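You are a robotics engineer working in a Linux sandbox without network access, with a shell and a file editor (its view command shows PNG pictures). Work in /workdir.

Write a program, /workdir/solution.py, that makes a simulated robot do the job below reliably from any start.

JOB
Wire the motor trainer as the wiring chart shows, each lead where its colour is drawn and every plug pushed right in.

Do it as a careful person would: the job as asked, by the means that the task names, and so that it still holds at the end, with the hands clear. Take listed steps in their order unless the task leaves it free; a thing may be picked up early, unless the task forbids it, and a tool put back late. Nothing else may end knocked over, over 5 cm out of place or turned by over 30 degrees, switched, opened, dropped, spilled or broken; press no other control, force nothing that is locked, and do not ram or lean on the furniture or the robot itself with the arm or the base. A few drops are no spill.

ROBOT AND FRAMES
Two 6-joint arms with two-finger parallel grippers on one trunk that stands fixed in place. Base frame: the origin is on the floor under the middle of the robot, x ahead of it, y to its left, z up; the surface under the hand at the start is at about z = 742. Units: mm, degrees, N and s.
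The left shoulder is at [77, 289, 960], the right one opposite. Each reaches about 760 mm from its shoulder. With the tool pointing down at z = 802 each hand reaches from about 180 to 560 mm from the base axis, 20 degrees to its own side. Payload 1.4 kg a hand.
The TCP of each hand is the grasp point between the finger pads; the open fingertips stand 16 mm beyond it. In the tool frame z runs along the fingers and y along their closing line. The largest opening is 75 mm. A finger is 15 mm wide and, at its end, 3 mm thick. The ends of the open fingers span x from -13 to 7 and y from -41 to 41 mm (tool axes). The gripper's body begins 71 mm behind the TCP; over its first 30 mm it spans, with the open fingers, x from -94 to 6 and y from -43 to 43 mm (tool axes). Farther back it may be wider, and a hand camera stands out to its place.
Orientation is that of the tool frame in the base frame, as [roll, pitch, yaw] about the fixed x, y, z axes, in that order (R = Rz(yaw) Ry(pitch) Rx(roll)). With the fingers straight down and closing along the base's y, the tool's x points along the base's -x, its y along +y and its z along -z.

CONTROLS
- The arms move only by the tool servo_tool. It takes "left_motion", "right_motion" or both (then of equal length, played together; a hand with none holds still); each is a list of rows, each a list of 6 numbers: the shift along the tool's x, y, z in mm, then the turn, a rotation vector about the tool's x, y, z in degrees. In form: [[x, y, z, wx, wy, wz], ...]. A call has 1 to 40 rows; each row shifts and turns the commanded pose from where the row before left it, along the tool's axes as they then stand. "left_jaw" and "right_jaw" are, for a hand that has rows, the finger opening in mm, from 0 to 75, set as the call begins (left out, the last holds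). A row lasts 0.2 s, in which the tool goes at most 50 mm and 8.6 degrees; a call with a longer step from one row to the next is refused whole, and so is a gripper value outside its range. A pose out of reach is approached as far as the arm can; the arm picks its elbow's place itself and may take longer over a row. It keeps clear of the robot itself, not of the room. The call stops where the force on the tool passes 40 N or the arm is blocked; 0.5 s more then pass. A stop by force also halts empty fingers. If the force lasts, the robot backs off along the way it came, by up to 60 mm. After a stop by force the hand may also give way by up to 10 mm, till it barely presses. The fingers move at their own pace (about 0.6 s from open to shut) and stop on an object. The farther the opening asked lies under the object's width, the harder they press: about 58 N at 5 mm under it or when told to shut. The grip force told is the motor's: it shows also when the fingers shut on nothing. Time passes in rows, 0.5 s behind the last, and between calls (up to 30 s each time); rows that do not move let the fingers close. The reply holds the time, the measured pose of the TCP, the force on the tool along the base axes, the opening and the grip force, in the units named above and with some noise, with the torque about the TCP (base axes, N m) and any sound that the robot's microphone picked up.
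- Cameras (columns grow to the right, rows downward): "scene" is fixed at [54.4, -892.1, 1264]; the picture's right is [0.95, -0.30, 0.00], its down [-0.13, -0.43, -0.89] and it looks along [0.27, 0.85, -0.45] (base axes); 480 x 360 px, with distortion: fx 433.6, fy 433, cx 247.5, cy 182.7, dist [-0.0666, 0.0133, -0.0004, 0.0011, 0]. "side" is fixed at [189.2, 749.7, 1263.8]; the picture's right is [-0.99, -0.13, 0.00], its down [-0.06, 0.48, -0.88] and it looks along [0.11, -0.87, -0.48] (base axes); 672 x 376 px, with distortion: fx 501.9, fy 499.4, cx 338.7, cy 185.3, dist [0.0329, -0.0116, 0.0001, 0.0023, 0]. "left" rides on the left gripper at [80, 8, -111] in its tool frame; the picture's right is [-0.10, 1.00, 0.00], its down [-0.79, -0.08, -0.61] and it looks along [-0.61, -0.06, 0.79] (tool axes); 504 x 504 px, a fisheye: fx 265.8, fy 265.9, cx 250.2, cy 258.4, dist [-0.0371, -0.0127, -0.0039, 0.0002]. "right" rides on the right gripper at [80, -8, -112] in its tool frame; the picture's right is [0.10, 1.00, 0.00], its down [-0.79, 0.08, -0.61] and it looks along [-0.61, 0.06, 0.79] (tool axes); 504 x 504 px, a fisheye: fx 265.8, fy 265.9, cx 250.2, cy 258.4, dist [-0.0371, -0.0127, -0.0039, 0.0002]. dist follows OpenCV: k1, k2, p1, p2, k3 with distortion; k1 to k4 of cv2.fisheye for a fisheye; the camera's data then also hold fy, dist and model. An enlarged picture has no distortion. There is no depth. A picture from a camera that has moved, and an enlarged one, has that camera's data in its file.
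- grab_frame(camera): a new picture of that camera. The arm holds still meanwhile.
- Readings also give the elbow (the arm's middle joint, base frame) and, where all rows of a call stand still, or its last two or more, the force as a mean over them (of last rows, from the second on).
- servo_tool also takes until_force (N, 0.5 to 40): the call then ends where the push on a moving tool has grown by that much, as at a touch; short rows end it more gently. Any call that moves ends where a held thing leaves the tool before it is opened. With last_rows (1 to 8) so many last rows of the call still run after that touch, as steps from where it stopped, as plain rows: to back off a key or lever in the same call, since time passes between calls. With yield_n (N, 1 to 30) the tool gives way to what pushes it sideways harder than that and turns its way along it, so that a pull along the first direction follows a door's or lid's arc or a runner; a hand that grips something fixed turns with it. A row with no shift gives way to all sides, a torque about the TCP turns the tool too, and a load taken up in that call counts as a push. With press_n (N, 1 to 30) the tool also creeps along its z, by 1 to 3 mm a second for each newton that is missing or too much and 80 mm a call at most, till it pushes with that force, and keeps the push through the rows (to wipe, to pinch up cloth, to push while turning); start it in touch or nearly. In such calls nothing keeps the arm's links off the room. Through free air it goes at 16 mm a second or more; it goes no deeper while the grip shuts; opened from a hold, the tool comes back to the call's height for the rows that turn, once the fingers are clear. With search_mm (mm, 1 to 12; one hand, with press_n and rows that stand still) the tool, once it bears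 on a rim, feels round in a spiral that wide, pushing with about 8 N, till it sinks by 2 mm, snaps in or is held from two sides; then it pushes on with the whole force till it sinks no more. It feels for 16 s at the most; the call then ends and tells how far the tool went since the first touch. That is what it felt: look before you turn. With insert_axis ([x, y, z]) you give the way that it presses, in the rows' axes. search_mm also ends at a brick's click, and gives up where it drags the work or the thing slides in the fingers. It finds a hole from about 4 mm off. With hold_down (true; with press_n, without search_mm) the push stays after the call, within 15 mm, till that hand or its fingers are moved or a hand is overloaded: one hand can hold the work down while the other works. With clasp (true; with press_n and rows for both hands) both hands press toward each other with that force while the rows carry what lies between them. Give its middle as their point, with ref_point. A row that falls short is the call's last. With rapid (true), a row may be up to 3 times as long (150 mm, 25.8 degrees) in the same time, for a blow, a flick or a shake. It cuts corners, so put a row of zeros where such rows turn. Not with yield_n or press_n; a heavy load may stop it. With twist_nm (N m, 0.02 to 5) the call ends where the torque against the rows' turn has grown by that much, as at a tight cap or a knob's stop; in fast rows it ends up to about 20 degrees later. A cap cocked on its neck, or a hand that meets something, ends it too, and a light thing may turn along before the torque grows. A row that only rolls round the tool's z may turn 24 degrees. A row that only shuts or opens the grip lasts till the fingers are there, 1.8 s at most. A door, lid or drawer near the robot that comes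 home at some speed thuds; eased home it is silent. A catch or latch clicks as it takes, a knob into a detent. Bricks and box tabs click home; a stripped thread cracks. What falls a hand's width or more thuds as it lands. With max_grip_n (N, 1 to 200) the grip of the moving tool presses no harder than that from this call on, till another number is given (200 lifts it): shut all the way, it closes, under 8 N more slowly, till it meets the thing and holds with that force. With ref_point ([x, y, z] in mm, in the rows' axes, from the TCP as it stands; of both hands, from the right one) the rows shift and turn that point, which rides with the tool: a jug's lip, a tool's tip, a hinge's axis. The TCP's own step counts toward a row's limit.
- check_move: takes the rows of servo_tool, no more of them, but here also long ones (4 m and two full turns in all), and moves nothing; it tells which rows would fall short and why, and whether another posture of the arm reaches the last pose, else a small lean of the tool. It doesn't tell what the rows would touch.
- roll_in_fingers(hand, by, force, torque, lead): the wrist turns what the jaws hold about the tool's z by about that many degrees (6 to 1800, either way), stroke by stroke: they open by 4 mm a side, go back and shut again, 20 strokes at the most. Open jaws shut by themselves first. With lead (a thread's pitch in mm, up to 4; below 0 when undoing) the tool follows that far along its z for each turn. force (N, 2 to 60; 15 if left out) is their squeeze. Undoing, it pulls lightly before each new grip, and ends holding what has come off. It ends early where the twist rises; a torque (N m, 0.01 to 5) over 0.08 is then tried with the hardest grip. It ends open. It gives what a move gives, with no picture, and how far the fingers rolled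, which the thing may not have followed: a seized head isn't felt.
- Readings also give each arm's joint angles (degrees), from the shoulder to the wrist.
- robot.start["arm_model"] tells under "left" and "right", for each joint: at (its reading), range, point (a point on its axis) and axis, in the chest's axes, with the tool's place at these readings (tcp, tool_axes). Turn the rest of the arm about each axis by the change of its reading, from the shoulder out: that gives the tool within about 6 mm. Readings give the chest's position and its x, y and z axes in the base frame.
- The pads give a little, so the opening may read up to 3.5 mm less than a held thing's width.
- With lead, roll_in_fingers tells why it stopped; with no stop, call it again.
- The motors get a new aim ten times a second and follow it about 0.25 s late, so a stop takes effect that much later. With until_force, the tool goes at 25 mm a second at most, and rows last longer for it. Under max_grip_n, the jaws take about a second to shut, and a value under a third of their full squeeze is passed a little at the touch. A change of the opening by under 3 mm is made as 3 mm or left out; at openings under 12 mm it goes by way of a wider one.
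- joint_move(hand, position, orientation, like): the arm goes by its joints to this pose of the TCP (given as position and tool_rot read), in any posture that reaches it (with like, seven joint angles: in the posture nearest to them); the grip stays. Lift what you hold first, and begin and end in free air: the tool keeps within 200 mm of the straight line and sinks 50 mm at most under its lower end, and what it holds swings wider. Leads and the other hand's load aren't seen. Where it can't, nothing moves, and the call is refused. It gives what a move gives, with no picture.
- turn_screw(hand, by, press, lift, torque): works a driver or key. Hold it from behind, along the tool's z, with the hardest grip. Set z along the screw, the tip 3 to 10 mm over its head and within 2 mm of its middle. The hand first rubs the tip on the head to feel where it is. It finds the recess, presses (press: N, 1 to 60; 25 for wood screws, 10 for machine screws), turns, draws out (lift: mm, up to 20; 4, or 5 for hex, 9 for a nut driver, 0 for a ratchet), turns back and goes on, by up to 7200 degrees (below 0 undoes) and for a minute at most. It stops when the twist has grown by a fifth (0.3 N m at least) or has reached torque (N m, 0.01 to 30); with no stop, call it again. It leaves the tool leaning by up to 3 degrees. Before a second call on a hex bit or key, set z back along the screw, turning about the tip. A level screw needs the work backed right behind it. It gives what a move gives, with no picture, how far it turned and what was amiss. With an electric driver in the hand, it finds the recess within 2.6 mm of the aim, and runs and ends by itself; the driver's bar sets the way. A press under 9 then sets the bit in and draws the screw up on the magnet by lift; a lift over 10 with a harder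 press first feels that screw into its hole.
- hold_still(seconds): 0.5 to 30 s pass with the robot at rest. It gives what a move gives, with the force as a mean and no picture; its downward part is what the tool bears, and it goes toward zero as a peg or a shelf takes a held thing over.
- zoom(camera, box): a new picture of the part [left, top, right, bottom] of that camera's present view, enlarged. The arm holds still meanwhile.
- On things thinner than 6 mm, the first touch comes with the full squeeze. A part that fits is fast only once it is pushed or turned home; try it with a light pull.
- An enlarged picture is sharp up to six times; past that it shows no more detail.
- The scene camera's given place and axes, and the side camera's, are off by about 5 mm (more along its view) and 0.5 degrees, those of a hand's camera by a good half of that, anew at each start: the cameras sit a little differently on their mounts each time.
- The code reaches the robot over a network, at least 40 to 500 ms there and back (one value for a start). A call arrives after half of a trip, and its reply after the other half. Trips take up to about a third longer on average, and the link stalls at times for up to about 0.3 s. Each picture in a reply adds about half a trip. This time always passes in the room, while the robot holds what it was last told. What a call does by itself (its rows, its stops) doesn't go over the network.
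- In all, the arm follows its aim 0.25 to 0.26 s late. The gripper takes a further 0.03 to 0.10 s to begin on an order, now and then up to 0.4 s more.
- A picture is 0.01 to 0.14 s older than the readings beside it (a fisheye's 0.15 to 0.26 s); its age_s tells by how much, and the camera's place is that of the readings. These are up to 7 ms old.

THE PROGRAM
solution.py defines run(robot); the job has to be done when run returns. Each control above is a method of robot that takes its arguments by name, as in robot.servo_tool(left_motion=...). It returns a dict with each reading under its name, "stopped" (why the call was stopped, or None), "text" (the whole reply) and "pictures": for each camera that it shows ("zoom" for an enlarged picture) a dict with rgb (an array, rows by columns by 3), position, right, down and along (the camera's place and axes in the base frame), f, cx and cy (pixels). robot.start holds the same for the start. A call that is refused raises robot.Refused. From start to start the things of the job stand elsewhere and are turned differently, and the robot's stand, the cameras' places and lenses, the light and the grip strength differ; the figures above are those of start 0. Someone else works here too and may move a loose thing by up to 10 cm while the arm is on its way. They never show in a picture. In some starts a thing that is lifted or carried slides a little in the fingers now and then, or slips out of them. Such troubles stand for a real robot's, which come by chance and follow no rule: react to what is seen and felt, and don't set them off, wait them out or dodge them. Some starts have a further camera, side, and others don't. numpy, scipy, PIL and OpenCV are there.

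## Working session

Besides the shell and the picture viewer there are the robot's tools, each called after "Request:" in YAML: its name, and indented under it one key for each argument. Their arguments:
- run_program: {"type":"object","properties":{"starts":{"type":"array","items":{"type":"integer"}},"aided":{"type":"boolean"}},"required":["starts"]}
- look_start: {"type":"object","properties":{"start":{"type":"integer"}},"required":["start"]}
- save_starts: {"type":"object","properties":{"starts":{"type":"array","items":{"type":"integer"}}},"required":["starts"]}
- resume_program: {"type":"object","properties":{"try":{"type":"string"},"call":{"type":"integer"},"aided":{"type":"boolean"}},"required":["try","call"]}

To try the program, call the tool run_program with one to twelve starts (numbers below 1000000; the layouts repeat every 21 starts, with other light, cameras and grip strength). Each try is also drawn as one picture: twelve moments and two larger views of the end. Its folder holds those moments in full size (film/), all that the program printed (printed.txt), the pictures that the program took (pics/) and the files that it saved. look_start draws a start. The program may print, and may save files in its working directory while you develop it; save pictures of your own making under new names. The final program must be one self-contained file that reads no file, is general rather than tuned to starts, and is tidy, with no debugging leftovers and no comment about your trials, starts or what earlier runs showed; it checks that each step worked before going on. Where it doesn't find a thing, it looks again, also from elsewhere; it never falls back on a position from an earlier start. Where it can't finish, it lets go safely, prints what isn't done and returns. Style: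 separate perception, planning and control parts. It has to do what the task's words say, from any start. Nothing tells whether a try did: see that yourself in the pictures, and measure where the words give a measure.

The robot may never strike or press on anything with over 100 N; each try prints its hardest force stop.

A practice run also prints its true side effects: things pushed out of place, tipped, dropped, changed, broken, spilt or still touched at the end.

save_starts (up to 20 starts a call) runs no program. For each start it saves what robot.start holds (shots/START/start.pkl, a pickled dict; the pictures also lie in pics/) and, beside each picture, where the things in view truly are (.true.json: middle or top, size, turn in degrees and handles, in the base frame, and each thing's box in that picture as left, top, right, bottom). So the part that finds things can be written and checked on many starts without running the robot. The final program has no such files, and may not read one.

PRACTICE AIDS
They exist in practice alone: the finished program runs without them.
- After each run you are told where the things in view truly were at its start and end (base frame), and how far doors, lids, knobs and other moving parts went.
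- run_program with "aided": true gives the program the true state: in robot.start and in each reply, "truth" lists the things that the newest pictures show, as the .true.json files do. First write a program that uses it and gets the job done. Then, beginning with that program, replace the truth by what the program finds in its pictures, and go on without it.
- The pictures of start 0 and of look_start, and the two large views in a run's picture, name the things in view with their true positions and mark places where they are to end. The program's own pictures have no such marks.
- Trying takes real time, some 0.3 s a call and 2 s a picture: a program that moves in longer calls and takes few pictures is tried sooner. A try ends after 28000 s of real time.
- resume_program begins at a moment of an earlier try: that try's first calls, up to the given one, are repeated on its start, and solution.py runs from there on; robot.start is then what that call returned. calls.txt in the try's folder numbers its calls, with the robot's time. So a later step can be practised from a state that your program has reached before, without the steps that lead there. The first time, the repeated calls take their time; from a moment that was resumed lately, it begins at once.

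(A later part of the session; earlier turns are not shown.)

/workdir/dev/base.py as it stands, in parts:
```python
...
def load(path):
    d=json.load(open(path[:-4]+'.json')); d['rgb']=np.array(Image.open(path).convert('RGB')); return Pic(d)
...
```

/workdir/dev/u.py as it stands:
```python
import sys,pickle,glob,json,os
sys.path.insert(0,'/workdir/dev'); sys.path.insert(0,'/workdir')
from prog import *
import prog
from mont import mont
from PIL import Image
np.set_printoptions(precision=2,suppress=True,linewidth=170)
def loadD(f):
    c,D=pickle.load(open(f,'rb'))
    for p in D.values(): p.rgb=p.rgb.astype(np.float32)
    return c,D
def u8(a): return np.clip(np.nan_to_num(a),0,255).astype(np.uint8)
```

```bash
cd /workdir; cat src/h_room.py src/i_plans.py src/m_arm.py
```

```text
# ---------------------------------------------------------------------------------------------
# Planning: free space and paths
# ---------------------------------------------------------------------------------------------

# Balls that fill the hand, in the tool frame: x, y, z, radius. A finger's y counts from its pad.
FINGER_BALLS = np.array([[5, 1.5, 14, 2], [-3, 1.5, 14, 2], [-11, 3, 4, 3], [2, 5, -5, 5],
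                         [-27, 5, -12, 5], [-42, 7, -27, 7], [-2, 10, -40, 10], [-57, 9, -42, 9]])
BODY_BALLS = np.array([[x, y, z, r] for x, z, r in ((-85, -62, 10), (-84, -84, 10), (-4, -84, 10))
                       for y in (-33, 0, 33)]
                      + [[-44, -20, -92, 24], [-44, 20, -92, 24], [-44, 0, -130, 36],
                         [85, 0, -118, 22], [40, 0, -128, 15]], float)


def box_distance(points, low, high):
    beyond = np.maximum(np.asarray(low) - points, points - np.asarray(high))
    return norm(np.maximum(beyond, 0)) + np.minimum(beyond.max(-1), 0)


def blend(hand, start, goal, mm, degrees):
    """Poses along a straight leg, with the wrist's joints turning evenly."""
    q0, q1 = joints_for(hand, start), joints_for(hand, goal)
    shift = goal[:3, 3] - start[:3, 3]
    turn = max(np.abs(q1 - q0)[3:].max(), norm(rot_vector(start[:3, :3].T @ goal[:3, :3])))
    count = int(max(1, np.ceil(norm(shift) / mm), np.ceil(turn / degrees)))
    while True:
        poses = [pose(forward(hand, q0 + share * (q1 - q0))[:3, :3], start[:3, 3] + share * shift)
                 for share in np.arange(1, count) / count] + [goal]
        if all(norm(rot_vector(a[:3, :3].T @ b[:3, :3])) < 8.4 for a, b in zip([start] + poses, poses)):
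            return poses
        count += 1 + count // 4


class Room:
    """What the hands have to keep clear of."""

    MOUNT = ([-300, -470, 825], [165, 470, 900])
    MOTOR = ([78, -12, 0], [120, 72, 38])

    def __init__(self, calibration):
        self.calibration = calibration
        self.plugged = {}
        self.chart = None

    def chart_pose(self):
        """As measured, or else about where a chart behind the trainer would stand."""
        if self.chart is not None:
            return self.chart
        return pose(rot_z(-90) @ rot_x(76), self.calibration.panel[:3, 3] + [190, -10, 130])

    def distance(self, points, may_touch=0.0):
        """From points to the nearest thing; may_touch is added for the table and the panel."""
        local = apply(inverse(self.calibration.panel), points)
        raised = local + np.multiply.outer(may_touch, UP)
        on_chart = apply(inverse(self.chart_pose()), points)
        distances = [raised[:, 2] + PANEL_Z - TABLE_Z,
                     box_distance(raised, [*-PANEL_HALF, -100], [*PANEL_HALF, 0]),
                     box_distance(local, *self.MOTOR), box_distance(points, *self.MOUNT),
                     box_distance(on_chart, [-245, -200, -100], [245, 200, 8]),
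                     self.chart_pose()[0, 3] + 55 - points[:, 0]]
        for socket in self.plugged:
            distances.append(box_distance(local - SOCKETS[socket], [0, 0, 0], [0, 0, 40]) - 6)
        return np.min(distances, 0)

    def clearance(self, hand, T, jaw):
        """How far the arm stays from everything; the fingertips may reach down to a surface."""
        _, joints, axes = chain(hand, joints_for(hand, T))
        finger = FINGER_BALLS + [0, jaw / 2, 0, 0]
        balls = np.vstack([finger, finger * [1, -1, 1, 1], BODY_BALLS])
        points = np.vstack([apply(T, balls[:, :3]), joints[3], joints[4], joints[2:4].mean(0),
                            joints[4] + 65 * HANDS[hand] * axes[4]])
        radii = np.r_[balls[:, 3], 45, 42, 40, 42]
        may_touch = np.where(np.arange(len(points)) < 2 * len(finger), 12.0, 0.0)
        return (self.distance(points, may_touch) - radii).min()

    def reaches(self, hand, T, margin=3.0):
        return joint_margin(joints_for(hand, self.calibration.reading_for(hand, T))) > margin

    def slack(self, hand, poses, jaw):
        """The least of clearance and joint margin along a path through poses."""
        steps = [T for a, b in zip(poses, poses[1:]) for T in blend(hand, a, b, 25, 8)]
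        return min(min(self.clearance(hand, T, jaw), joint_margin(joints_for(hand, T)) + 6)
                   for T in steps)

    def above(self, hand, T, height, jaw):
        """A pose over another at a height, drawn toward open space where it has to be."""
        lifted = shifted(T, UP * max(0.0, height - T[2, 3]))
        open_space = np.array([330.0, 0.6 * lifted[1, 3], lifted[2, 3]])
        options = [shifted(lifted, unit(open_space - lifted[:3, 3]) * d) for d in range(0, 141, 20)]
        return max(options, key=lambda T: min(self.clearance(hand, T, jaw), 25,
                                              joint_margin(joints_for(hand, T)) + 20))

    def route(self, hand, start, goal, jaw, height):
        """Poses that lead from start to goal, crossing at a height or over it."""
        wanted = min(12.0, self.clearance(hand, start, jaw), self.clearance(hand, goal, jaw)) - 3
        routes = []
        for level in (height, height + 40, height + 90):
            poses = [self.above(hand, start, level, jaw), self.above(hand, goal, level, jaw), goal]
            middle = hand_pose(np.array([340.0, (start[1, 3] + goal[1, 3]) / 2, level + 20]), 0, 15)
            for way in (poses, [poses[0], middle, *poses[1:]]):
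                routes.append((self.slack(hand, [start, *way], jaw), way))
                if routes[-1][0] > min(wanted, 7):
                    return way
        slack, way = max(routes, key=lambda route: route[0])
        note("  tight route", slack, wanted)  #dev
        return way if slack > min(wanted, 0) else None


def viewpoint(calibration, hand, target, facing, steepness, distance):
    """The pose from which the hand's camera sees a target clear of the fingers."""
    ahead = 12
    point = calibration.mount[hand][:3, 3] + distance * np.array([-sin(ahead), 0, cos(ahead)])
    return hand_pose(target, facing, steepness - ahead, 0, point)


# ---------------------------------------------------------------------------------------------
# Planning: views, grasps, pivots and insertions
# ---------------------------------------------------------------------------------------------

GRASP_JAW, HOLD_JAW, RELEASE_JAW = 28.0, 12.0, 26.0
LEAD_REACH = 250.0   # the farthest that a held plug is taken from its lead's other socket
PIVOT_DEPTH = 18.0   # of the pin's tip under the wall's top edge
PIVOT_SLANT = 18.0   # of the plug at the wall, with only its pin touching


def cheapest(options, is_possible):
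    """The first possible plan of (cost, plan) pairs, by rising cost."""
    return next((plan for _, plan in sorted(options, key=lambda o: o[0]) if is_possible(plan)), None)


def outward(hand, place):
    return azimuth(place - shoulder(hand))


def plan_view(room, hand, target, facing=None, steepness=22, distance=280):
    """A pose that sees a target about as asked, or as near to that as the room allows."""
    facing = outward(hand, target) if facing is None else facing
    options = [(abs(turn) / 30 + abs(lean) / 10 + farther / 50,
                viewpoint(room.calibration, hand, target, facing + turn, steepness + lean, distance + farther))
               for turn in (0, -30, 30, -60, 60, -90, 90) for lean in (0, -10, -20, -30, 10, 20, 30)
               for farther in (0, 40, 80)]
    return cheapest(options, lambda T: room.reaches(hand, T, 6) and room.clearance(hand, T, 75) > 22
                    and T[2, 3] > PANEL_Z + 70)


@dataclass
class Grasp:
    hand: str
    hover: np.ndarray
    pose: np.ndarray
    jaw: float
    swing: float
    cost: float


def grasp_at(hand, plug, skew, tilt, spin):
    """Fingers across a lying plug: skewed about the vertical, tilted toward the pin and spun."""
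    level = abs(skew) < 90
    R = rot_z(azimuth(plug[:3, 2]) + skew) @ rot_x(spin) @ rot_y(180 - tilt)
    place = apply(plug, [0, 0, -PINCH_BEHIND_MIDDLE]) + UP * 9 * abs(sin(spin))
    T = pose(R, place - R @ PINCH)
    across = abs(sin(skew))
    cost = (across * 5) ** 2 + (spin / 9) ** 2 + abs(tilt - 42) / 8 + (0 if level else 3)
    return Grasp(hand, shifted(T, 35 * UP), T, GRASP_JAW + 22 * across, tilt - 90 if level else 90 + tilt, cost)


def plan_grasp(room, hand, plug, for_pivot):
    """A grasp that can go on to the pivot, or else any that is good enough to move the plug."""
    if for_pivot:
        ways = itertools.product(range(-24, 25, 8), (42, 36, 30), range(-15, 16, 5))
    else:
        skews = [turn + skew for turn in (0, 180) for skew in range(-60, 61, 15)]
        ways = itertools.product(skews, (45, 35, 20, 5, -10, -22), (0, -12, 12, -24, 24))

    def is_possible(grasp):
        return all(room.reaches(hand, T) and room.clearance(hand, T, grasp.jaw) > 4
                   for T in (grasp.pose, grasp.hover))

    grasps = [grasp_at(hand, plug, *way) for way in ways]
    return cheapest([(grasp.cost, grasp) for grasp in grasps], is_possible)


def crowding(room, T, camera, target):
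    """A cost for standing plugs and their cables being near the hand or in its line of sight."""
    if not room.plugged:
        return 0.0
    local = inverse(room.calibration.panel) @ T
    posts = np.array([SOCKETS[s] + z * UP for s in room.plugged for z in (10, 30, 50, 70)])
    eye, target = apply(local, camera[:3, 3]), apply(inverse(room.calibration.panel), target)
    sight = target + np.linspace(0, 0.8, 16)[:, None] * (eye - target)
    balls = np.vstack([FINGER_BALLS, BODY_BALLS])
    near = (norm(apply(local, balls[:, :3])[:, None] - posts) - balls[:, 3:]).min()
    return max(0.0, 22 - norm(sight[:, None] - posts).min()) / 4 + max(0.0, 32 - near) / 8


def seating_pose(room, socket, facing, plug):
    """The tool's pose that holds a plug upright and home in a socket."""
    home = apply(room.calibration.panel, standing_plug(socket)[:3, 3])
    return pose(rot_z(facing) @ rot_y(180), home) @ inverse(plug)


def plan_seating(room, hand, socket, plugs, trail):
    """Of the ways in which a plug could be held, the best for a socket: (facing, held plug).

    The plug's cable trails toward a place, and should not hang between the plug and the camera.
    """
    place = apply(room.calibration.panel, SOCKETS[socket])
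    options = []
    for plug, turn in itertools.product(plugs, range(-100, 101, 10)):
        facing = outward(hand, place) + turn
        T = seating_pose(room, socket, facing, plug)
        q = joints_for(hand, T)
        give = joint_give(hand, q, apply(plug, TIP), -25 * UP)
        cost = (norm(give[3:]) / 6 + abs(swing_of(plug) - 20) / 8 + max(0, 15 - joint_margin(q)) / 3
                + max(0, 15 - joint_margin(q + give)) / 3 + crowding(room, T, room.calibration.mount[hand], place))
        aside = abs(wrap(facing - azimuth(place - trail)))
        options.append((cost + max(0, 45 - aside) / 12 + max(0, aside - 80) / 40, (facing, plug)))

    def is_possible(plan):
        T = seating_pose(room, socket, *plan)
        return all(room.reaches(hand, U) and room.clearance(hand, U, RELEASE_JAW) > 5
                   for U in (T, shifted(T, 45 * UP)))

    return cheapest(options, is_possible)


@dataclass
class Pivot:
    """Poses that lead up to a wall, press the pin on it while the hand tilts, and back off."""
    inward: np.ndarray
    near: list
    along: list
    away: np.ndarray


def pivot_at(wall, facing, swing, wanted):
    lever = TIP[2] + PINCH_BEHIND_MIDDLE

    def at(slant, tilt, back=0.0):
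        pinch = wall - heading(facing) * (lever * sin(slant) + 2 + back) + UP * lever * cos(slant)
        return hand_pose(pinch, facing, tilt, 0, PINCH)

    last = wanted + PIVOT_SLANT
    first = min(max(swing + 42, -12), last)
    slant = max(first - swing, PIVOT_SLANT)
    return Pivot(heading(facing), [shifted(at(slant, first, 18), 25 * UP), at(slant, first, 7)],
                 [at(PIVOT_SLANT, tilt) for tilt in np.linspace(first, last, 4)],
                 shifted(at(PIVOT_SLANT, last, 14), 12 * UP))


def plan_pivot(room, hand, start, swing, wanted, tether, goal):
    """The poses for a pivot at the handiest free stretch of the trainer's walls."""
    panel, (half_x, half_y) = room.calibration.panel, PANEL_HALF
    sites = [([side * half_x, y], [-side, 0]) for side in (-1, 1) for y in range(-80, 81, 10)]
    sites += [([x, -half_y], [0, 1]) for x in range(-125, 126, 25)]
    options = []
    for (spot, inward), skew in itertools.product(sites, (0, -12, 12, -24, 24)):
        wall = apply(panel, [*spot, -PIVOT_DEPTH])
        if tether is None or norm(wall - tether) < LEAD_REACH - 30:
            facing = azimuth(panel[:3, :2] @ inward) + skew
            near = min([norm(SOCKETS[s, :2] - spot) for s in room.plugged], default=60)
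            cost = ((norm(wall - start[:3, 3]) + norm(wall - goal)) / 60 + abs(skew) / 8 + max(0, 60 - near) / 8
                    + abs(wrap(facing - azimuth(start[:3, 1]) + 90)) / 45)
            options.append((cost, (wall, facing)))

    def is_possible(site):
        pivot = pivot_at(*site, swing, wanted)
        return all(room.reaches(hand, T, 6) and room.clearance(hand, T, HOLD_JAW) > 5
                   for T in (pivot.along[0], pivot.along[-1], *pivot.near, pivot.away))

    site = cheapest(options, is_possible)
    return None if site is None else pivot_at(*site, swing, wanted)


def plan_laying(room, hand, plug, tether, others):
    """The tool's pose that lays a held plug down where it is easy to take again."""
    panel, options = room.calibration.panel, []
    tilt = np.clip(swing_of(plug) + (90 if swing_of(plug) < 0 else -90), -22, 45)
    backward = swing_of(plug) > tilt
    for x, y, turn in itertools.product((210, 240, 270), range(-150, 101, 25), (-90, -60, -30, 0, 30, 60, 90)):
        place = apply(panel, [-HANDS[hand] * x, y, TABLE_Z + PLUG_RADIUS - PANEL_Z])
        pin = outward(hand, place) + turn
        T = hand_pose(place, pin + 180 * backward, tilt, 0, plug[:3, 3])
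        lowest = min(apply(T @ plug, TIP)[2] - 2, apply(T, [7, 0, 16])[2], apply(T, [-5, 0, 16])[2])
        near = min([norm(other[:3, 3] - place) for other in others], default=70)
        cost = (max(0, 70 - near) / 10 + abs(place[0] - 370) / 60 + abs(y + 20) / 80
                + abs(turn + 55 * HANDS[hand]) / 40 + x / 100)
        if (tether is None or norm(place - tether) < LEAD_REACH - 30) and place[0] > panel[0, 3] - 120:
            options.append((cost, (shifted(T, (TABLE_Z + 1 - lowest) * UP), lying_plug(place, pin))))

    def is_possible(plan):
        return (room.reaches(hand, plan[0], 5) and room.clearance(hand, plan[0], GRASP_JAW) > 6
                and plan_grasp(room, hand, plan[1], True) is not None)

    plan = cheapest(options, is_possible)
    return None if plan is None else plan[0]


# ---------------------------------------------------------------------------------------------
# Control: one arm
# ---------------------------------------------------------------------------------------------

class Setback(Exception):
    """A step didn't work out; the job looks again and goes on from what it then sees."""


class Arm:
    """Moves one arm by true poses and takes its pictures."""

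    def __init__(self, robot, calibration, hand):
        self.robot, self.calibration, self.hand = robot, calibration, hand
        self.reply = robot.start
        self.command = read_pose(robot.start, hand)
        self.greys = []

    @property
    def read(self):
        return read_pose(self.reply, self.hand)

    @property
    def pose(self):
        return self.calibration.true(self.hand, self.read)

    @property
    def gap(self):
        return self.reply[self.hand + "_finger_gap"]

    @property
    def squeeze(self):
        return self.reply[self.hand + "_finger_force"]

    @property
    def force(self):
        return np.array(self.reply.get(self.hand + "_mean force", self.reply[self.hand + "_force"]))

    def play(self, commands, jaw=None, **options):
        """Commands a pose for each row; tells whether all of them were played."""
        if jaw is not None:
            options[self.hand + "_jaw"] = jaw
        for first in range(0, len(commands), 40):
            part = [self.command, *commands[first:first + 40]]
            rows = [pose_step(inverse(a) @ b).tolist() for a, b in zip(part, part[1:])]
            self.reply = self.robot.servo_tool(**{self.hand + "_motion": rows}, **options)
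            self.command = self.read if self.reply["stopped"] else part[-1]
            if self.reply["stopped"]:
                note("STOP", self.hand, self.reply["stopped"], self.force)  #dev
                return False
        return True

    def go(self, *goals, mm=30, degrees=6, **options):
        legs = [self.command] + [self.calibration.reading_for(self.hand, goal) for goal in goals]
        commands = [T for a, b in zip(legs, legs[1:]) for T in blend(self.hand, a, b, mm, degrees)]
        if not self.play(commands, **options):
            raise Setback("the arm met something on its way")

    def descend(self, goal, point, heights):
        """Comes straight down over a goal, and works off the joints' friction on the way."""
        for height in heights:
            wanted = self.calibration.reading_for(self.hand, shifted(goal, height * UP))
            error = apply(wanted, point) - apply(self.read, point)
            note("      desc", height, -error)  #dev
            step = shifted(self.command, error * [0.7, 0.7, 1])
            if norm(error) > 30 or not self.play(blend(self.hand, self.command, step, 6, 3)):
                raise Setback("the arm is held back")

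    def grip(self, opening, force=None, rows=4):
        options = {} if force is None else {"max_grip_n": force}
        self.play([self.command] * rows, jaw=opening, **options)

    def picture(self):
        """A new picture; where it shows the panel, it also sharpens the calibration."""
        calibration = self.calibration
        picture = Picture(self.robot.grab_frame(camera=self.hand)["pictures"][self.hand])
        guess = inverse(calibration.panel) @ calibration.camera(self.hand, picture)
        seen = track_panel(picture, guess)
        if seen is None and len(self.greys) < 3:
            seen = track_panel(picture, search_panel(picture, guess))
        picture.fixed = seen is not None and calibration.update(self.hand, picture, *seen)
        if picture.fixed:
            self.greys = self.greys[-7:] + [socket_grey(picture, seen[0])]
        if self.greys:
            picture.neutral = np.median(np.vstack(self.greys), 0)
        picture.pose = calibration.camera(self.hand, picture)
        if picture.fixed and np.sqrt(np.trace(seen[1][:3, :3])) < 0.8:
            picture.pose = calibration.panel @ seen[0]
        return picture

    def close_up(self, wide, place, radius):
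        """An enlarged picture of a place that a picture just taken shows."""
        half = max(42, radius * wide.focal[0] / norm(place - wide.pose[:3, 3]))
        x, y = np.clip(wide.project(place), half, np.array(wide.rgb.shape[1::-1]) - half)
        box = [int(v) for v in (x - half, y - half, x + half, y + half)]
        picture = Picture(self.robot.zoom(camera=self.hand, box=box)["pictures"]["zoom"], wide.neutral)
        picture.pose = wide.pose @ inverse(wide.read) @ picture.read
        return picture
```

```bash
cd /workdir; cat src/n_skills.py src/z_job.py
```

```text
# ---------------------------------------------------------------------------------------------
# Control: what a hand does with a plug
# ---------------------------------------------------------------------------------------------

FIRM_GRIP, LOOSE_GRIP = 200, 4
CROSSING_HEIGHT = PANEL_Z + 150
CARRYING_HEIGHT = PANEL_Z + 100


class Hand(Arm):
    """An arm that travels round things, and picks, pivots and seats plugs."""

    def __init__(self, robot, room, hand):
        super().__init__(robot, room.calibration, hand)
        self.room = room
        self.plug = None  # the held plug's pose in the tool frame

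    def travel(self, goal, height=CROSSING_HEIGHT, **options):
        way = self.room.route(self.hand, self.pose, goal, max(self.gap, options.get("jaw", 0)), height)
        if way is None:
            raise Setback("there is no free way")
        self.go(*way, **options)

    def park(self):
        spot = hand_pose(np.array([270.0, 420.0 * HANDS[self.hand], 1000.0]), 0)
        if norm(self.pose[:3, 3] - spot[:3, 3]) > 40:
            self.travel(spot)

    def look(self, target, **view):
        T = plan_view(self.room, self.hand, target, **view)
        if T is None:
            return None
        self.travel(T, min(CROSSING_HEIGHT, T[2, 3] + 30), jaw=75)
        return self.picture()

    def check_hold(self):
        if not 8.5 < self.gap < 15:
            raise Setback("the plug isn't between the fingers")

    def pick(self, grasp, plug, colour, force):
        """Takes a lying plug, after a last look that it is still there."""
        self.travel(grasp.hover, jaw=grasp.jaw)
        close = self.close_up(self.picture(), plug[:3, 3], 35)
        fit = fit_plug([close], plug, colour, [2, 3, 1.5, 5, 4], reaches=(4, 2.5, 1.5, 0.8, 0.5))
        note("  hover", pose_step(inverse(plug) @ fit.plug), fit.body)  #dev
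        if fit.body < 0.4:
            raise Setback("the plug isn't where it was seen")
        T = shifted(grasp.pose, fit.plug[:3, 3] - plug[:3, 3])
        self.go(shifted(T, 14 * UP), mm=10)
        self.descend(T, PINCH, (8, 3, -2))
        note("  down", apply(self.pose, PINCH) - apply(T, PINCH), self.force)  #dev
        for _ in range(3):
            self.grip(0, force, rows=10)
            note("  shut", apply(self.pose, PINCH) - apply(T, PINCH), self.gap, self.squeeze)  #dev
            if self.squeeze < force + 5:
                break
            self.grip(self.gap + 7)
        self.grip(0, rows=1)
        self.plug = held_plug(grasp.swing)
        self.go(shifted(T, 45 * UP), mm=12)
        self.check_hold()

    def sighted_pose(self):
        """The tool's true pose as a new picture shows it, and that picture."""
        wide = self.picture()
        return wide.pose @ inverse(self.calibration.mount[self.hand]), wide

    def measure_plug(self, colour):
        """Measures how the held plug sits; tells whether its tip was made out too."""
        self.check_hold()
        tool, wide = self.sighted_pose()
        close = self.close_up(wide, apply(tool @ self.plug, [0, 0, 14]), 28).in_frame(tool)
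        dump("held", close, tool, self.plug)  #dev
        fit = find_held_plug([close], colour, swing_of(self.plug))
        if fit is not None:
            self.plug = fit.plug
            note("  holds", swing_of(fit.plug), apply(fit.plug, TIP), apply(inverse(fit.plug), PINCH), fit.body, fit.tip)  #dev
        return fit is not None and fit.tip > 0.4

    def pivot(self, wanted, tether, goal):
        """Swings the held plug pin-down against a wall of the trainer, in a loose grip."""
        plan = plan_pivot(self.room, self.hand, self.pose, swing_of(self.plug), wanted, tether, goal)
        if plan is None:
            raise Setback("no wall is in reach")
        crosses = self.room.distance(np.linspace(self.pose[:3, 3], plan.near[0][:3, 3], 12)).min() < 25
        self.travel(plan.near[0], CARRYING_HEIGHT if crosses else plan.near[0][2, 3], mm=20)
        self.go(plan.near[1], mm=10)
        note("  loose", self.gap, self.squeeze)  #dev
        self.check_hold()
        push = 1.2
        for stage in plan.along:
            for _ in range(3):
                self.press(stage, push * plan.inward)
                lag = (apply(stage, PINCH) - apply(self.pose, PINCH)) @ plan.inward
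                note("    push", push, "lag", lag, pose_step(inverse(stage) @ self.pose), self.force)  #dev
                push = np.clip(push + 0.18 * lag, 0, 4.5)
                if lag < 3:
                    break
            else:
                self.go(plan.away, mm=8)
                raise Setback("the plug doesn't swing in the fingers")
        self.grip(0, FIRM_GRIP)
        self.go(plan.away, mm=8)
        self.plug = held_plug(wanted - np.clip(1.6 * lag, -15, 60))
        self.check_hold()

    def lay_down(self, tether, others):
        T = plan_laying(self.room, self.hand, self.plug, tether, others)
        if T is None:
            raise Setback("there is no place to lay the plug down")
        self.travel(shifted(T, 25 * UP), CARRYING_HEIGHT - 20, mm=20)
        self.go(T, mm=6)
        self.let_go()

    def let_go(self):
        self.grip(RELEASE_JAW, rows=3)
        self.plug = None
        self.go(self.room.above(self.hand, self.pose, self.pose[2, 3] + 45, RELEASE_JAW), mm=12)

    def press(self, goal, force):
        """Commands the joints so far past a goal that the plug's tip pushes with a force."""
        read = self.calibration.reading_for(self.hand, goal)
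        q = joints_for(self.hand, read)
        q = q + joint_give(self.hand, q, apply(self.plug, TIP), read[:3, :3] @ goal[:3, :3].T @ force)
        commands = blend(self.hand, self.command, forward(self.hand, q), 4, 3)
        return self.play(commands + commands[-1:])

    def present(self, socket, facing, colour):
        """Brings the held plug over its socket and measures it there."""
        context(socket=socket, colour=colour, hand=self.hand, calibration=self.calibration)  #dev
        T = shifted(seating_pose(self.room, socket, facing, self.plug), (PIN_LENGTH + 16) * UP)
        self.travel(T, CARRYING_HEIGHT, mm=20)
        return self.measure_plug(colour)

    def seat(self, socket, facing, colour):
        """Feels for the socket with the pin, and pushes the plug home."""
        for attempt, ahead in enumerate((0, 0, 1.5, -1.5, 0, 3, -3, 0)):
            if attempt in (4, 7):
                self.present(socket, facing, colour)
            over = shifted(seating_pose(self.room, socket, facing, self.plug),
                           ahead * heading(facing) + PIN_LENGTH * UP)
            self.go(shifted(over, 13 * UP), mm=8, degrees=3)
            tool, _ = self.sighted_pose()
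            note("  line", attempt, pose_step(inverse(self.pose) @ tool))  #dev
            over = over @ inverse(tool) @ self.pose
            if self.probe(over):
                return self.push_home(over)
            self.learn_depth(socket)
            self.go(shifted(over, 8 * UP), mm=6)
        raise Setback("the pin doesn't find its socket")

    def depth(self, over):
        """How far the plug's tip is under the panel."""
        tip = apply(self.plug, TIP)
        note("    tip", apply(self.pose, tip) - apply(over, tip), self.force, self.reply.get("heard"))  #dev
        return (apply(over, tip) - apply(self.pose, tip))[2]

    def probe(self, over):
        """Sets the pin down lightly; tells whether it slides into the socket."""
        self.descend(over, apply(self.plug, TIP), (8, 5, 2.5, 0, -3.5))
        self.depth(over)  #dev
        self.press(shifted(over, -7 * UP), -2 * UP)
        return self.depth(over) > 4.5

    def learn_depth(self, socket):
        """With its tip on the panel, corrects how far from the camera the plug is held."""
        tool, _ = self.sighted_pose()
        tip = apply(tool @ self.plug, TIP)
        sight = unit(apply(self.plug, TIP) - self.calibration.mount[self.hand][:3, 3])
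        farther = (PANEL_Z - tip[2]) / (tool[:3, :3] @ sight)[2]
        if abs(farther) < 8:
            self.plug = shifted(self.plug, farther * sight)
        note("  missed", farther, apply(inverse(self.calibration.panel) @ tool @ self.plug, TIP) - SOCKETS[socket])  #dev

    def push_home(self, over):
        """Pushes harder and harder; tells whether the plug was heard to snap in."""
        for depth, force in ((12, 8), (16, 14), (16, 20), (16, 26), (16, 31), (16, 36)):
            played = self.press(shifted(over, -depth * UP), -force * UP)
            self.depth(over)  #dev
            snapped = "snap" in str(self.reply.get("heard"))
            if snapped or not played:
                break
        self.press(self.pose, 0 * UP)
        self.depth(over)  #dev
        tool, wide = self.sighted_pose()  #dev
        dump("home", self.close_up(wide, apply(tool @ self.plug, [0, 0, 14]), 28).in_frame(tool), tool, self.plug)  #dev
        return snapped


# ---------------------------------------------------------------------------------------------
# The job
# ---------------------------------------------------------------------------------------------

class Job:
    """Surveys the bench, reads the chart and wires lead after lead."""

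    def __init__(self, robot):
        self.calibration = Calibration(robot.start)
        self.room = Room(self.calibration)
        self.hands = {name: Hand(robot, self.room, name) for name in HANDS}
        self.wiring = None
        self.loose = {colour: [] for colour in PLUG_TINTS}

    def use(self, name):
        """A hand to work with, the other one being out of the way."""
        for other in self.hands.values():
            if other.hand != name:
                other.park()
        return self.hands[name]

    # Survey

    def survey(self):
        for hand in self.hands.values():
            hand.go(hand_pose(np.array([270.0, 420.0 * HANDS[hand.hand], 1000.0]), 0), jaw=75)
        for name in HANDS:
            self.calibrate(self.use(name))
            if self.wiring is None:
                self.study_chart(self.hands[name])
        if self.wiring is None:
            raise Setback("the chart can't be read")

    def calibrate(self, hand):
        """Finds the panel, and views it from several sides to learn how the hand truly stands."""
        side = HANDS[hand.hand]
        for x, y in ((430, 30), (380, 60), (480, 0), (400, -30), (350, 90), (500, 90)):
            if not hand.greys:
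                hand.go(viewpoint(self.calibration, hand.hand, np.array([x, y * side, PANEL_Z]), -25 * side, 42, 340))
                hand.picture()
        if not hand.greys:
            raise Setback("the trainer isn't in view")
        pictures = []
        for turn, steepness, x in ((0, 30, 30), (-55, 22, 70), (-50, 50, 40), (45, 35, 30)):
            target = apply(self.calibration.panel, [-x * side, -20, 0])
            pictures.append(hand.look(target, facing=outward(hand.hand, target) + turn * side,
                                      steepness=steepness, distance=240))
        pictures = [picture for picture in pictures if picture is not None]
        if pictures:
            self.calibration.move_mount(hand.hand, measure_mount(pictures, self.calibration.mount[hand.hand]))

    def study_chart(self, hand):
        for facing, distance in ((-15, 330), (10, 380), (-30, 360)):
            picture = hand.look(self.room.chart_pose()[:3, 3], facing=facing * HANDS[hand.hand],
                                steepness=68, distance=distance)
            reading = picture and read_chart(picture, self.room.chart_pose())
            if reading:
                self.wiring, self.room.chart = reading
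                return

    # Finding loose plugs

    def scan(self, picture, colour, around):
        """The loose plugs of a colour that a picture shows on the table."""
        panel = self.calibration.panel
        corners = np.array(list(itertools.product((-1, 1), (-1, 1), (0, 1))))
        hidden = [apply(panel, corners * [*(PANEL_HALF + 2), -50])]
        hidden += [apply(panel, SOCKETS[s] + corners * [9, 9, 45]) for s in self.room.plugged]
        around = np.r_[around[:2], TABLE_Z + PLUG_RADIUS]
        found = find_lying_plugs(picture, colour, around, 220, hidden)
        note("  scan", colour, [(round(score, 2), plug[:2, 3].round(), round(azimuth(plug[:3, 2]))) for score, plug in found])  #dev
        return [plug for score, plug in found if score > 0.75]

    def places_to_search(self, colour):
        panel = self.calibration.panel
        places = [plug[:3, 3] for plug in self.loose[colour][:1]]
        sockets = SOCKETS[self.wiring[colour]]
        first = -1 if sockets[:, 0].mean() < -30 else 1
        spots = [(side * 260, y) for side in (first, -first) for y in (-20, 130, -130)]
        spots[3:3] = [(first * 90, 150), (first * 90, -150)]
        spots += [(-first * 90, 150), (-first * 90, -150), (first * 400, 0), (-first * 400, 0)]
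        return places + [apply(panel, [x, y, TABLE_Z + PLUG_RADIUS - PANEL_Z]) for x, y in spots]

    def find_plug(self, colour):
        """Looks round for a loose plug of a colour; gives its pose and how to take it."""
        for place in self.places_to_search(colour):
            hand = self.use("left" if place[1] > self.calibration.panel[1, 3] else "right")
            picture = hand.look(place)
            if picture is None:
                continue
            for other in self.loose:
                if other == colour or (not self.loose[other] and other not in self.room.plugged.values()):
                    self.loose[other] = self.scan(picture, other, place)
            for for_pivot in (True, False):
                grasps = [(plan_grasp(self.room, hand.hand, plug, for_pivot), plug) for plug in self.loose[colour]]
                for grasp, plug in sorted((g for g in grasps if g[0]), key=lambda g: g[0].cost):
                    fit = fit_plug([hand.close_up(picture, plug[:3, 3], 40)], plug, colour, [0.5, 3, 3, 8, 1])
                    plug, found = fit.plug, fit.body
                    grasp = plan_grasp(self.room, hand.hand, plug, for_pivot)
                    note("  plug", colour, plug[:3, 3], azimuth(plug[:3, 2]), found, for_pivot, grasp and grasp.cost)  #dev
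                    if found > 0.35 and grasp:
                        return plug, grasp, for_pivot
        raise Setback(f"no loose {colour} plug is in sight")

    # Wiring

    def open_sockets(self, colour):
        return [socket for socket in self.wiring[colour] if socket not in self.room.plugged]

    def tether(self, colour):
        """Where a lead is held by its other plug, if it is."""
        held = [socket for socket in self.wiring[colour] if socket in self.room.plugged]
        return apply(self.calibration.panel, SOCKETS[held[0]]) if held else None

    def others(self, colour):
        return [plug for other, plugs in self.loose.items() if other != colour for plug in plugs]

    def plug_in(self, colour):
        """Takes one loose plug of a colour to the nearer of its open sockets."""
        plug, grasp, for_pivot = self.find_plug(colour)
        hand, tether = self.use(grasp.hand), self.tether(colour)
        socket = max(self.open_sockets(colour), key=lambda s: -HANDS[hand.hand] * SOCKETS[s, 0])
        place = apply(self.calibration.panel, SOCKETS[socket])
        hand.pick(grasp, plug, colour, LOOSE_GRIP if for_pivot else FIRM_GRIP)
        if not for_pivot:
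            hand.lay_down(tether, self.others(colour))
            return
        checkpoint(self, "picked", colour)  #dev
        trail = plug[:3, 3] - 60 * plug[:3, 2]
        seating = plan_seating(self.room, hand.hand, socket, [held_plug(swing) for swing in range(12, 37, 4)], trail)
        if seating is None:
            raise Setback("the socket is out of reach")
        hand.pivot(swing_of(seating[1]), tether, place)
        for _ in range(3):
            seating = plan_seating(self.room, hand.hand, socket, [hand.plug], trail)
            if seating is None or not 3 < swing_of(hand.plug) < 45:
                raise Setback("the plug isn't held pin-down")
            note("  seat", socket, "swing", swing_of(hand.plug), "facing", seating[0])  #dev
            if hand.present(socket, seating[0], colour) and abs(swing_of(hand.plug) - swing_of(seating[1])) < 12:
                break
        checkpoint(self, "present", colour)  #dev
        hand.seat(socket, seating[0], colour)
        hand.let_go()
        self.room.plugged[socket] = colour
        close = hand.close_up(hand.picture(), place + 15 * UP, 30).in_frame(self.calibration.panel)
        measure_rise(close, socket, colour)

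    def recover(self, colour):
        for hand in self.hands.values():
            if hand.plug is not None:
                hand.grip(0, FIRM_GRIP, rows=2)
                if hand.gap > 5:
                    hand.lay_down(self.tether(colour), self.others(colour))
                hand.plug = None

    def wire(self):
        for colour in ("red", "black", "yellow", "green", "blue", "orange"):
            for _ in range(6):
                if self.open_sockets(colour):
                    checkpoint(self, "plug", colour)  #dev
                    try:
                        self.plug_in(colour)
                    except Setback as setback:
                        note("SETBACK", setback)  #dev
                        self.recover(colour)
        for hand in self.hands.values():
            hand.park()


def run(robot):
    job = Job(robot)
    job.survey()
    job.wire()
```

View /workdir/start0/pics/000_scene.png

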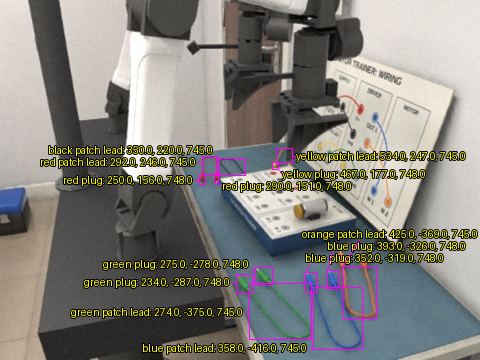

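View /workdir/start0/pics/000_side.png

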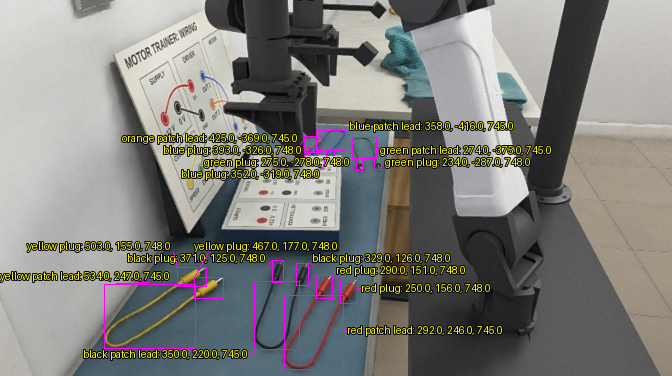

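```bash
cd /workdir; ls shots | head -30; ls shots/5 shots/5/pics; cat dev/t15.py; cat dev/t16.py; python3 -c "
import pickle,numpy as np
np.set_printoptions(precision=0,suppress=True,linewidth=200)
L=pickle.load(open('dev/layouts.pkl','rb')); print(type(L)); k=list(L)[0] if isinstance(L,dict) else 0; print(L[k])"; cat mont.py; ls dev runs
```

```text
0
1
10
11
12
13
14
15
16
17
18
19
2
3
4
5
6
7
8
9
shots/5:
pics
start.pkl

shots/5/pics:
000_left.json
000_left.png
000_left.true.json
000_right.json
000_right.png
000_right.true.json
000_scene.json
000_scene.png
000_scene.true.json
000_side.json
000_side.png
000_side.true.json
from u import *
import harness
L=pickle.load(open('layouts.pkl','rb'))
def job():
    u=pickle.Unpickler(open('/workdir/runs/018_start0/ck/0025.pkl','rb')); u.persistent_load=lambda i:None; return u.load()
j=job(); print(j.calibration.panel[:3,3],j.room.chart[:3,3])
for r in sorted(glob.glob('/workdir/runs/01[47]_*/D.pkl')):
    l=[x for x in open(os.path.dirname(r)+'/log.txt') if 'chart' in x]; c,_=pickle.load(open(r,'rb')); print(r[-22:-6],c.state[-3:],l[:1])
W={'left':[0,4,1,6,2,8],'right':[3,9,5,10,7,11]}
L[16]['box']=[430,-30,0]; L[18]['box']=[500,10,0]
for s,d in L.items():
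    j.calibration.state[-3:]=d['box']; j.room.chart=pose(rot_z(-90)@rot_x(76),j.calibration.panel[:3,3]+[160,-10,130]); out=[]
    for h in W:
        for k in W[h]:
            ok=[sw for sw in (10,16,22,28,34,40) if plan_seating(j.room,h,k,[held_plug(sw)],np.array([400,300.*HANDS[h],0]))]
            if len(ok)<6: out.append('%s%d:%s'%(h[0],k,ok))
    bad=[(n,c[:2]) for n,c,a in d['plugs'] if plan_grasp(j.room,'left' if c[1]>d['box'][1] else 'right',lying_plug(np.array(c)-4*heading(a),a),True) is None]
    print(s,np.round(d['box']),' '.join(out),'| nograsp',bad)
from u import *
import harness
L=pickle.load(open('layouts.pkl','rb'))
def job():
    u=pickle.Unpickler(open('/workdir/runs/018_start0/ck/0025.pkl','rb')); u.persistent_load=lambda i:None; return u.load()
j=job()
S=dict(r=[0,4],k=[1,6],y=[2,8],g=[9,3],b=[10,5],o=[11,7])
L[16]['box']=[430,-30,0]; L[18]['box']=[514,10,0]
for s in (5,9,11,18,14,12):
  d=L[s]
  for order in ('rkygbo','rkboyg'):
    j.calibration.state[-3:]=d['box']; j.room.chart=pose(rot_z(-90)@rot_x(76),j.calibration.panel[:3,3]+[160,-10,130]); out=[]; j.room.plugged={}
    for c in order:
        h='left' if c in 'rky' else 'right'
        for k in S[c]:
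            ok=[sw for sw in (10,16,22,28,34,40,46) if plan_seating(j.room,h,k,[held_plug(sw)],np.array([400,300.*HANDS[h],0]))]
            out.append('%d:%s'%(k,'%d-%d'%(ok[0],ok[-1]) if ok else 'NONE')); j.room.plugged[k]=c
    print(s,order,' '.join(out))
for s,d in L.items():
  out=[]
  for back in (150,200):
    j.calibration.state[-3:]=d['box']; j.room.chart=pose(rot_z(-90)@rot_x(76),j.calibration.panel[:3,3]+[back,-10,130]); j.room.plugged={}
    for n,c,a in d['plugs']:
        P=lying_plug(np.array(c)-4*heading(a),a); h='left' if c[1]>d['box'][1] else 'right'
        if plan_grasp(j.room,h,P,True) is None:
            g=plan_grasp(j.room,h,P,False); out.append('%d %s%d:%s'%(back,n[:3],c[0],g and round(g.cost)))
  print(s,out)
<class 'dict'>
{'box': array([393., -83.,   8.]), 'plugs': [('black', (329.0, 126.0, 748.0), -94.0), ('black', (371.0, 125.0, 748.0), -88.0), ('blue', (352.0, -319.0, 748.0), 81.0), ('blue', (393.0, -326.0, 748.0), 80.0), ('green', (234.0, -287.0, 748.0), 101.0), ('green', (275.0, -278.0, 748.0), 103.0), ('red', (250.0, 156.0, 748.0), -108.0), ('red', (290.0, 151.0, 748.0), -106.0), ('yellow', (467.0, 177.0, 748.0), -119.0), ('yellow', (503.0, 155.0, 748.0), -119.0)], 'leads': {'red': {'name': 'red patch lead', 'centre': [292.0, 246.0, 745.0], 'corners': [[258.0, 180.0, 748.0], [296.0, 175.0, 748.0], [319.0, 298.0, 744.0], [289.0, 305.0, 744.0]], 'top_z': 748.0, 'box': [293, 96, 388, 145]}, 'black': {'name': 'black patch lead', 'centre': [350.0, 220.0, 745.0], 'corners': [[334.0, 276.0, 744.0], [331.0, 151.0, 748.0], [370.0, 150.0, 748.0], [364.0, 272.0, 744.0]], 'top_z': 748.0, 'box': [280, 137, 372, 186]}, 'yellow': {'name': 'yellow patch lead', 'centre': [534.0, 247.0, 745.0], 'corners': [[480.0, 198.0, 748.0], [516.0, 177.0, 748.0], [575.0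, 286.0, 744.0], [552.0, 304.0, 744.0]], 'top_z': 748.0, 'box': [304, 249, 369, 275]}, 'green': {'name': 'green patch lead', 'centre': [274.0, -375.0, 745.0], 'corners': [[239.0, -312.0, 748.0], [270.0, -431.0, 744.0], [302.0, -427.0, 744.0], [280.0, -303.0, 748.0]], 'top_z': 748.0, 'box': [-9, 167, 25, 218]}, 'blue': {'name': 'blue patch lead', 'centre': [358.0, -416.0, 745.0], 'corners': [[336.0, -471.0, 744.0], [365.0, -473.0, 744.0], [389.0, -351.0, 748.0], [348.0, -344.0, 748.0]], 'top_z': 748.0, 'box': [-4, 221, 29, 246]}, 'orange': {'name': 'orange patch lead', 'centre': [425.0, -369.0, 745.0], 'corners': [[390.0, -411.0, 744.0], [420.0, -426.0, 744.0], [470.0, -313.0, 748.0], [431.0, -297.0, 748.0]], 'top_z': 748.0, 'box': [15, 241, 53, 272]}}}
import sys, numpy as np
from PIL import Image
def mont(files, out, cols, scale=1.0):
    ims=[Image.open(f).convert('RGB') if isinstance(f,str) else Image.fromarray(f) for f in files]
    ims=[i.resize((int(i.width*scale),int(i.height*scale)),Image.LANCZOS) for i in ims]
    w=max(i.width for i in ims);h=max(i.height for i in ims)
    rows=(len(ims)+cols-1)//cols
    M=Image.new('RGB',(w*cols,h*rows))
    for k,i in enumerate(ims): M.paste(i,((k%cols)*w,(k//cols)*h))
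    M.save(out)
if __name__=='__main__':
    mont(sys.argv[4:],sys.argv[1],int(sys.argv[2]),float(sys.argv[3]))
dev:
__pycache__
base.py
ctl.py
final.py
harness.py
ins.py
kin.py
layouts.pkl
mklay.py
panel.py
plug.py
prog.py
t1.py
t10.py
t11.py
t12.py
t13.py
t14.py
t15.py
t16.py
t2.py
t3.py
t4.py
t5.py
t6.py
t7.py
t8.py
t9.py
u.py

runs:
002_start20
003_start0
004_start0
005_start0
006_start0
007_start0
008_start0
009_start0
010_start0
011_start0
012_start0
013_start0
014_start12
014_start5
015_start0
015_start10
015_start14
015_start18
015_start19
015_start20
015_start3
015_start9
016_start0
017_start10
017_start18
017_start19
017_start3
017_start33
017_start9
018_start0
019_start0
020_start0
021_start0
022_start0
```

```bash
cd /workdir; ls shots/*/pics/000_side.png | wc -l; python3 mont.py v/a.png 3 0.95 $(for s in 1 3 5 6 7 8 9 10 11 13 16 18 12 19 2 4 14 15 17; do ls shots/$s/pics/000_side.png 2>/dev/null; done | head -12); for s in 1 3 5 6 7 8 9 10 11 13 16 18 12 19 2 4 14 15 17; do ls shots/$s/pics/000_side.png 2>/dev/null; done | tr '\n' ' '; python3 -c "
import pickle,numpy as np
L=pickle.load(open('dev/layouts.pkl','rb'))
for s,d in L.items(): print(s,d['box'],[(n[0],int(c[0]),int(c[1]),int(a)) for n,c,a in d['plugs'] if n in ('yellow',)], [(k[0],v['centre'][:2]) for k,v in d['leads'].items() if k=='orange'])"; cat dev/u.py
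```

```text
20
shots/1/pics/000_side.png shots/3/pics/000_side.png shots/5/pics/000_side.png shots/6/pics/000_side.png shots/7/pics/000_side.png shots/8/pics/000_side.png shots/9/pics/000_side.png shots/10/pics/000_side.png shots/11/pics/000_side.png shots/13/pics/000_side.png shots/16/pics/000_side.png shots/18/pics/000_side.png shots/12/pics/000_side.png shots/19/pics/000_side.png shots/2/pics/000_side.png shots/4/pics/000_side.png shots/14/pics/000_side.png shots/15/pics/000_side.png shots/17/pics/000_side.png 0 [392.6399231  -82.57205156   7.83558197] [('y', 467, 177, -119), ('y', 503, 155, -119)] [('o', [425.0, -369.0])]
1 [338.75971797 -75.82547035  -8.13346032] [('y', 430, 157, -95), ('y', 471, 153, -94)] [('o', [419.0, -384.0])]
2 [460.33401984  19.15033457  -2.61848258] [('y', 509, 221, -75), ('y', 550, 231, -75)] [('o', [492.0, -317.0])]
3 [397.43404729 -37.99821328  -2.54420053] [('y', 499, 203, -104), ('y', 539, 191, -104)] [('o', [515.0, -321.0])]
4 [434.63657476 -78.56855818   2.65345962] [('y', 507, 167, -87), ('y', 549, 169, -86)] [('o', [522.0, -422.0])]
5 [510.98463495 -30.07334643   6.82036994] [('y', 665, 174, -96), ('y', 706, 169, -96)] [('o', [605.0, -366.0])]
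6 [430.66223279   7.96553654  -6.11370463] [('y', 517, 242, -100), ('y', 558, 234, -100)] [('o', [501.0, -320.0])]
7 [362.85301936  17.50239464   1.327534  ] [('y', 468, 235, -97), ('y', 509, 228, -97)] [('o', [480.0, -286.0])]
8 [336.36223039 -78.86074293   2.678816  ] [('y', 419, 147, -83), ('y', 460, 151, -83)] [('o', [400.0, -369.0])]
9 [506.17020343 -87.08257516   3.58296308] [('y', 653, 122, -94), ('y', 695, 118, -94)] [('o', [580.0, -384.0])]
10 [3.31922702e+02 2.61877847e+01 1.52816517e-01] [('y', 453, 234, -99), ('y', 494, 227, -99)] [('o', [506.0, -150.0])]
11 [484.35521221  10.44413081  -3.99410398] [('y', 601, 237, -114), ('y', 638, 218, -124)] [('o', [599.0, -305.0])]
12 [321.05575527 -33.93937263  -8.58583279] [('y', 398, 223, -113), ('y', 436, 206, -113)] [('o', [382.0, -372.0])]
13 [431.49772014 -12.15478857   1.20323432] [('y', 553, 172, -68), ('y', 592, 187, -67)] [('o', [467.0, -350.0])]
14 [377.38869254  68.9690325    5.16954262] [('y', 442, 327, -98), ('y', 484, 320, -97)] [('o', [478.0, -248.0])]
15 [387.37177758 -39.5655257   -8.5944465 ] [('y', 450, 214, -84), ('y', 492, 222, -77)] [('o', [427.0, -343.0])]
16 None [('y', 502, 196, -99), ('y', 543, 189, -98)] [('o', [519.0, -360.0])]
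17 [458.37502408   9.7449445    7.83538052] [('y', 507, 249, -76), ('y', 547, 258, -76)] [('o', [509.0, -291.0])]
18 None [('y', 607, 218, -66), ('y', 645, 235, -65)] [('o', [544.0, -298.0])]
19 [346.78994727 -88.92376987 -10.30950539] [('y', 399, 155, -86), ('y', 441, 157, -85)] [('o', [427.0, -385.0])]
import sys,pickle,glob,json,os
sys.path.insert(0,'/workdir/dev'); sys.path.insert(0,'/workdir')
from prog import *
import prog
from mont import mont
from PIL import Image
np.set_printoptions(precision=2,suppress=True,linewidth=170)
def loadD(f):
    c,D=pickle.load(open(f,'rb'))
    for p in D.values(): p.rgb=p.rgb.astype(np.float32)
    return c,D
def u8(a): return np.clip(np.nan_to_num(a),0,255).astype(np.uint8)
```

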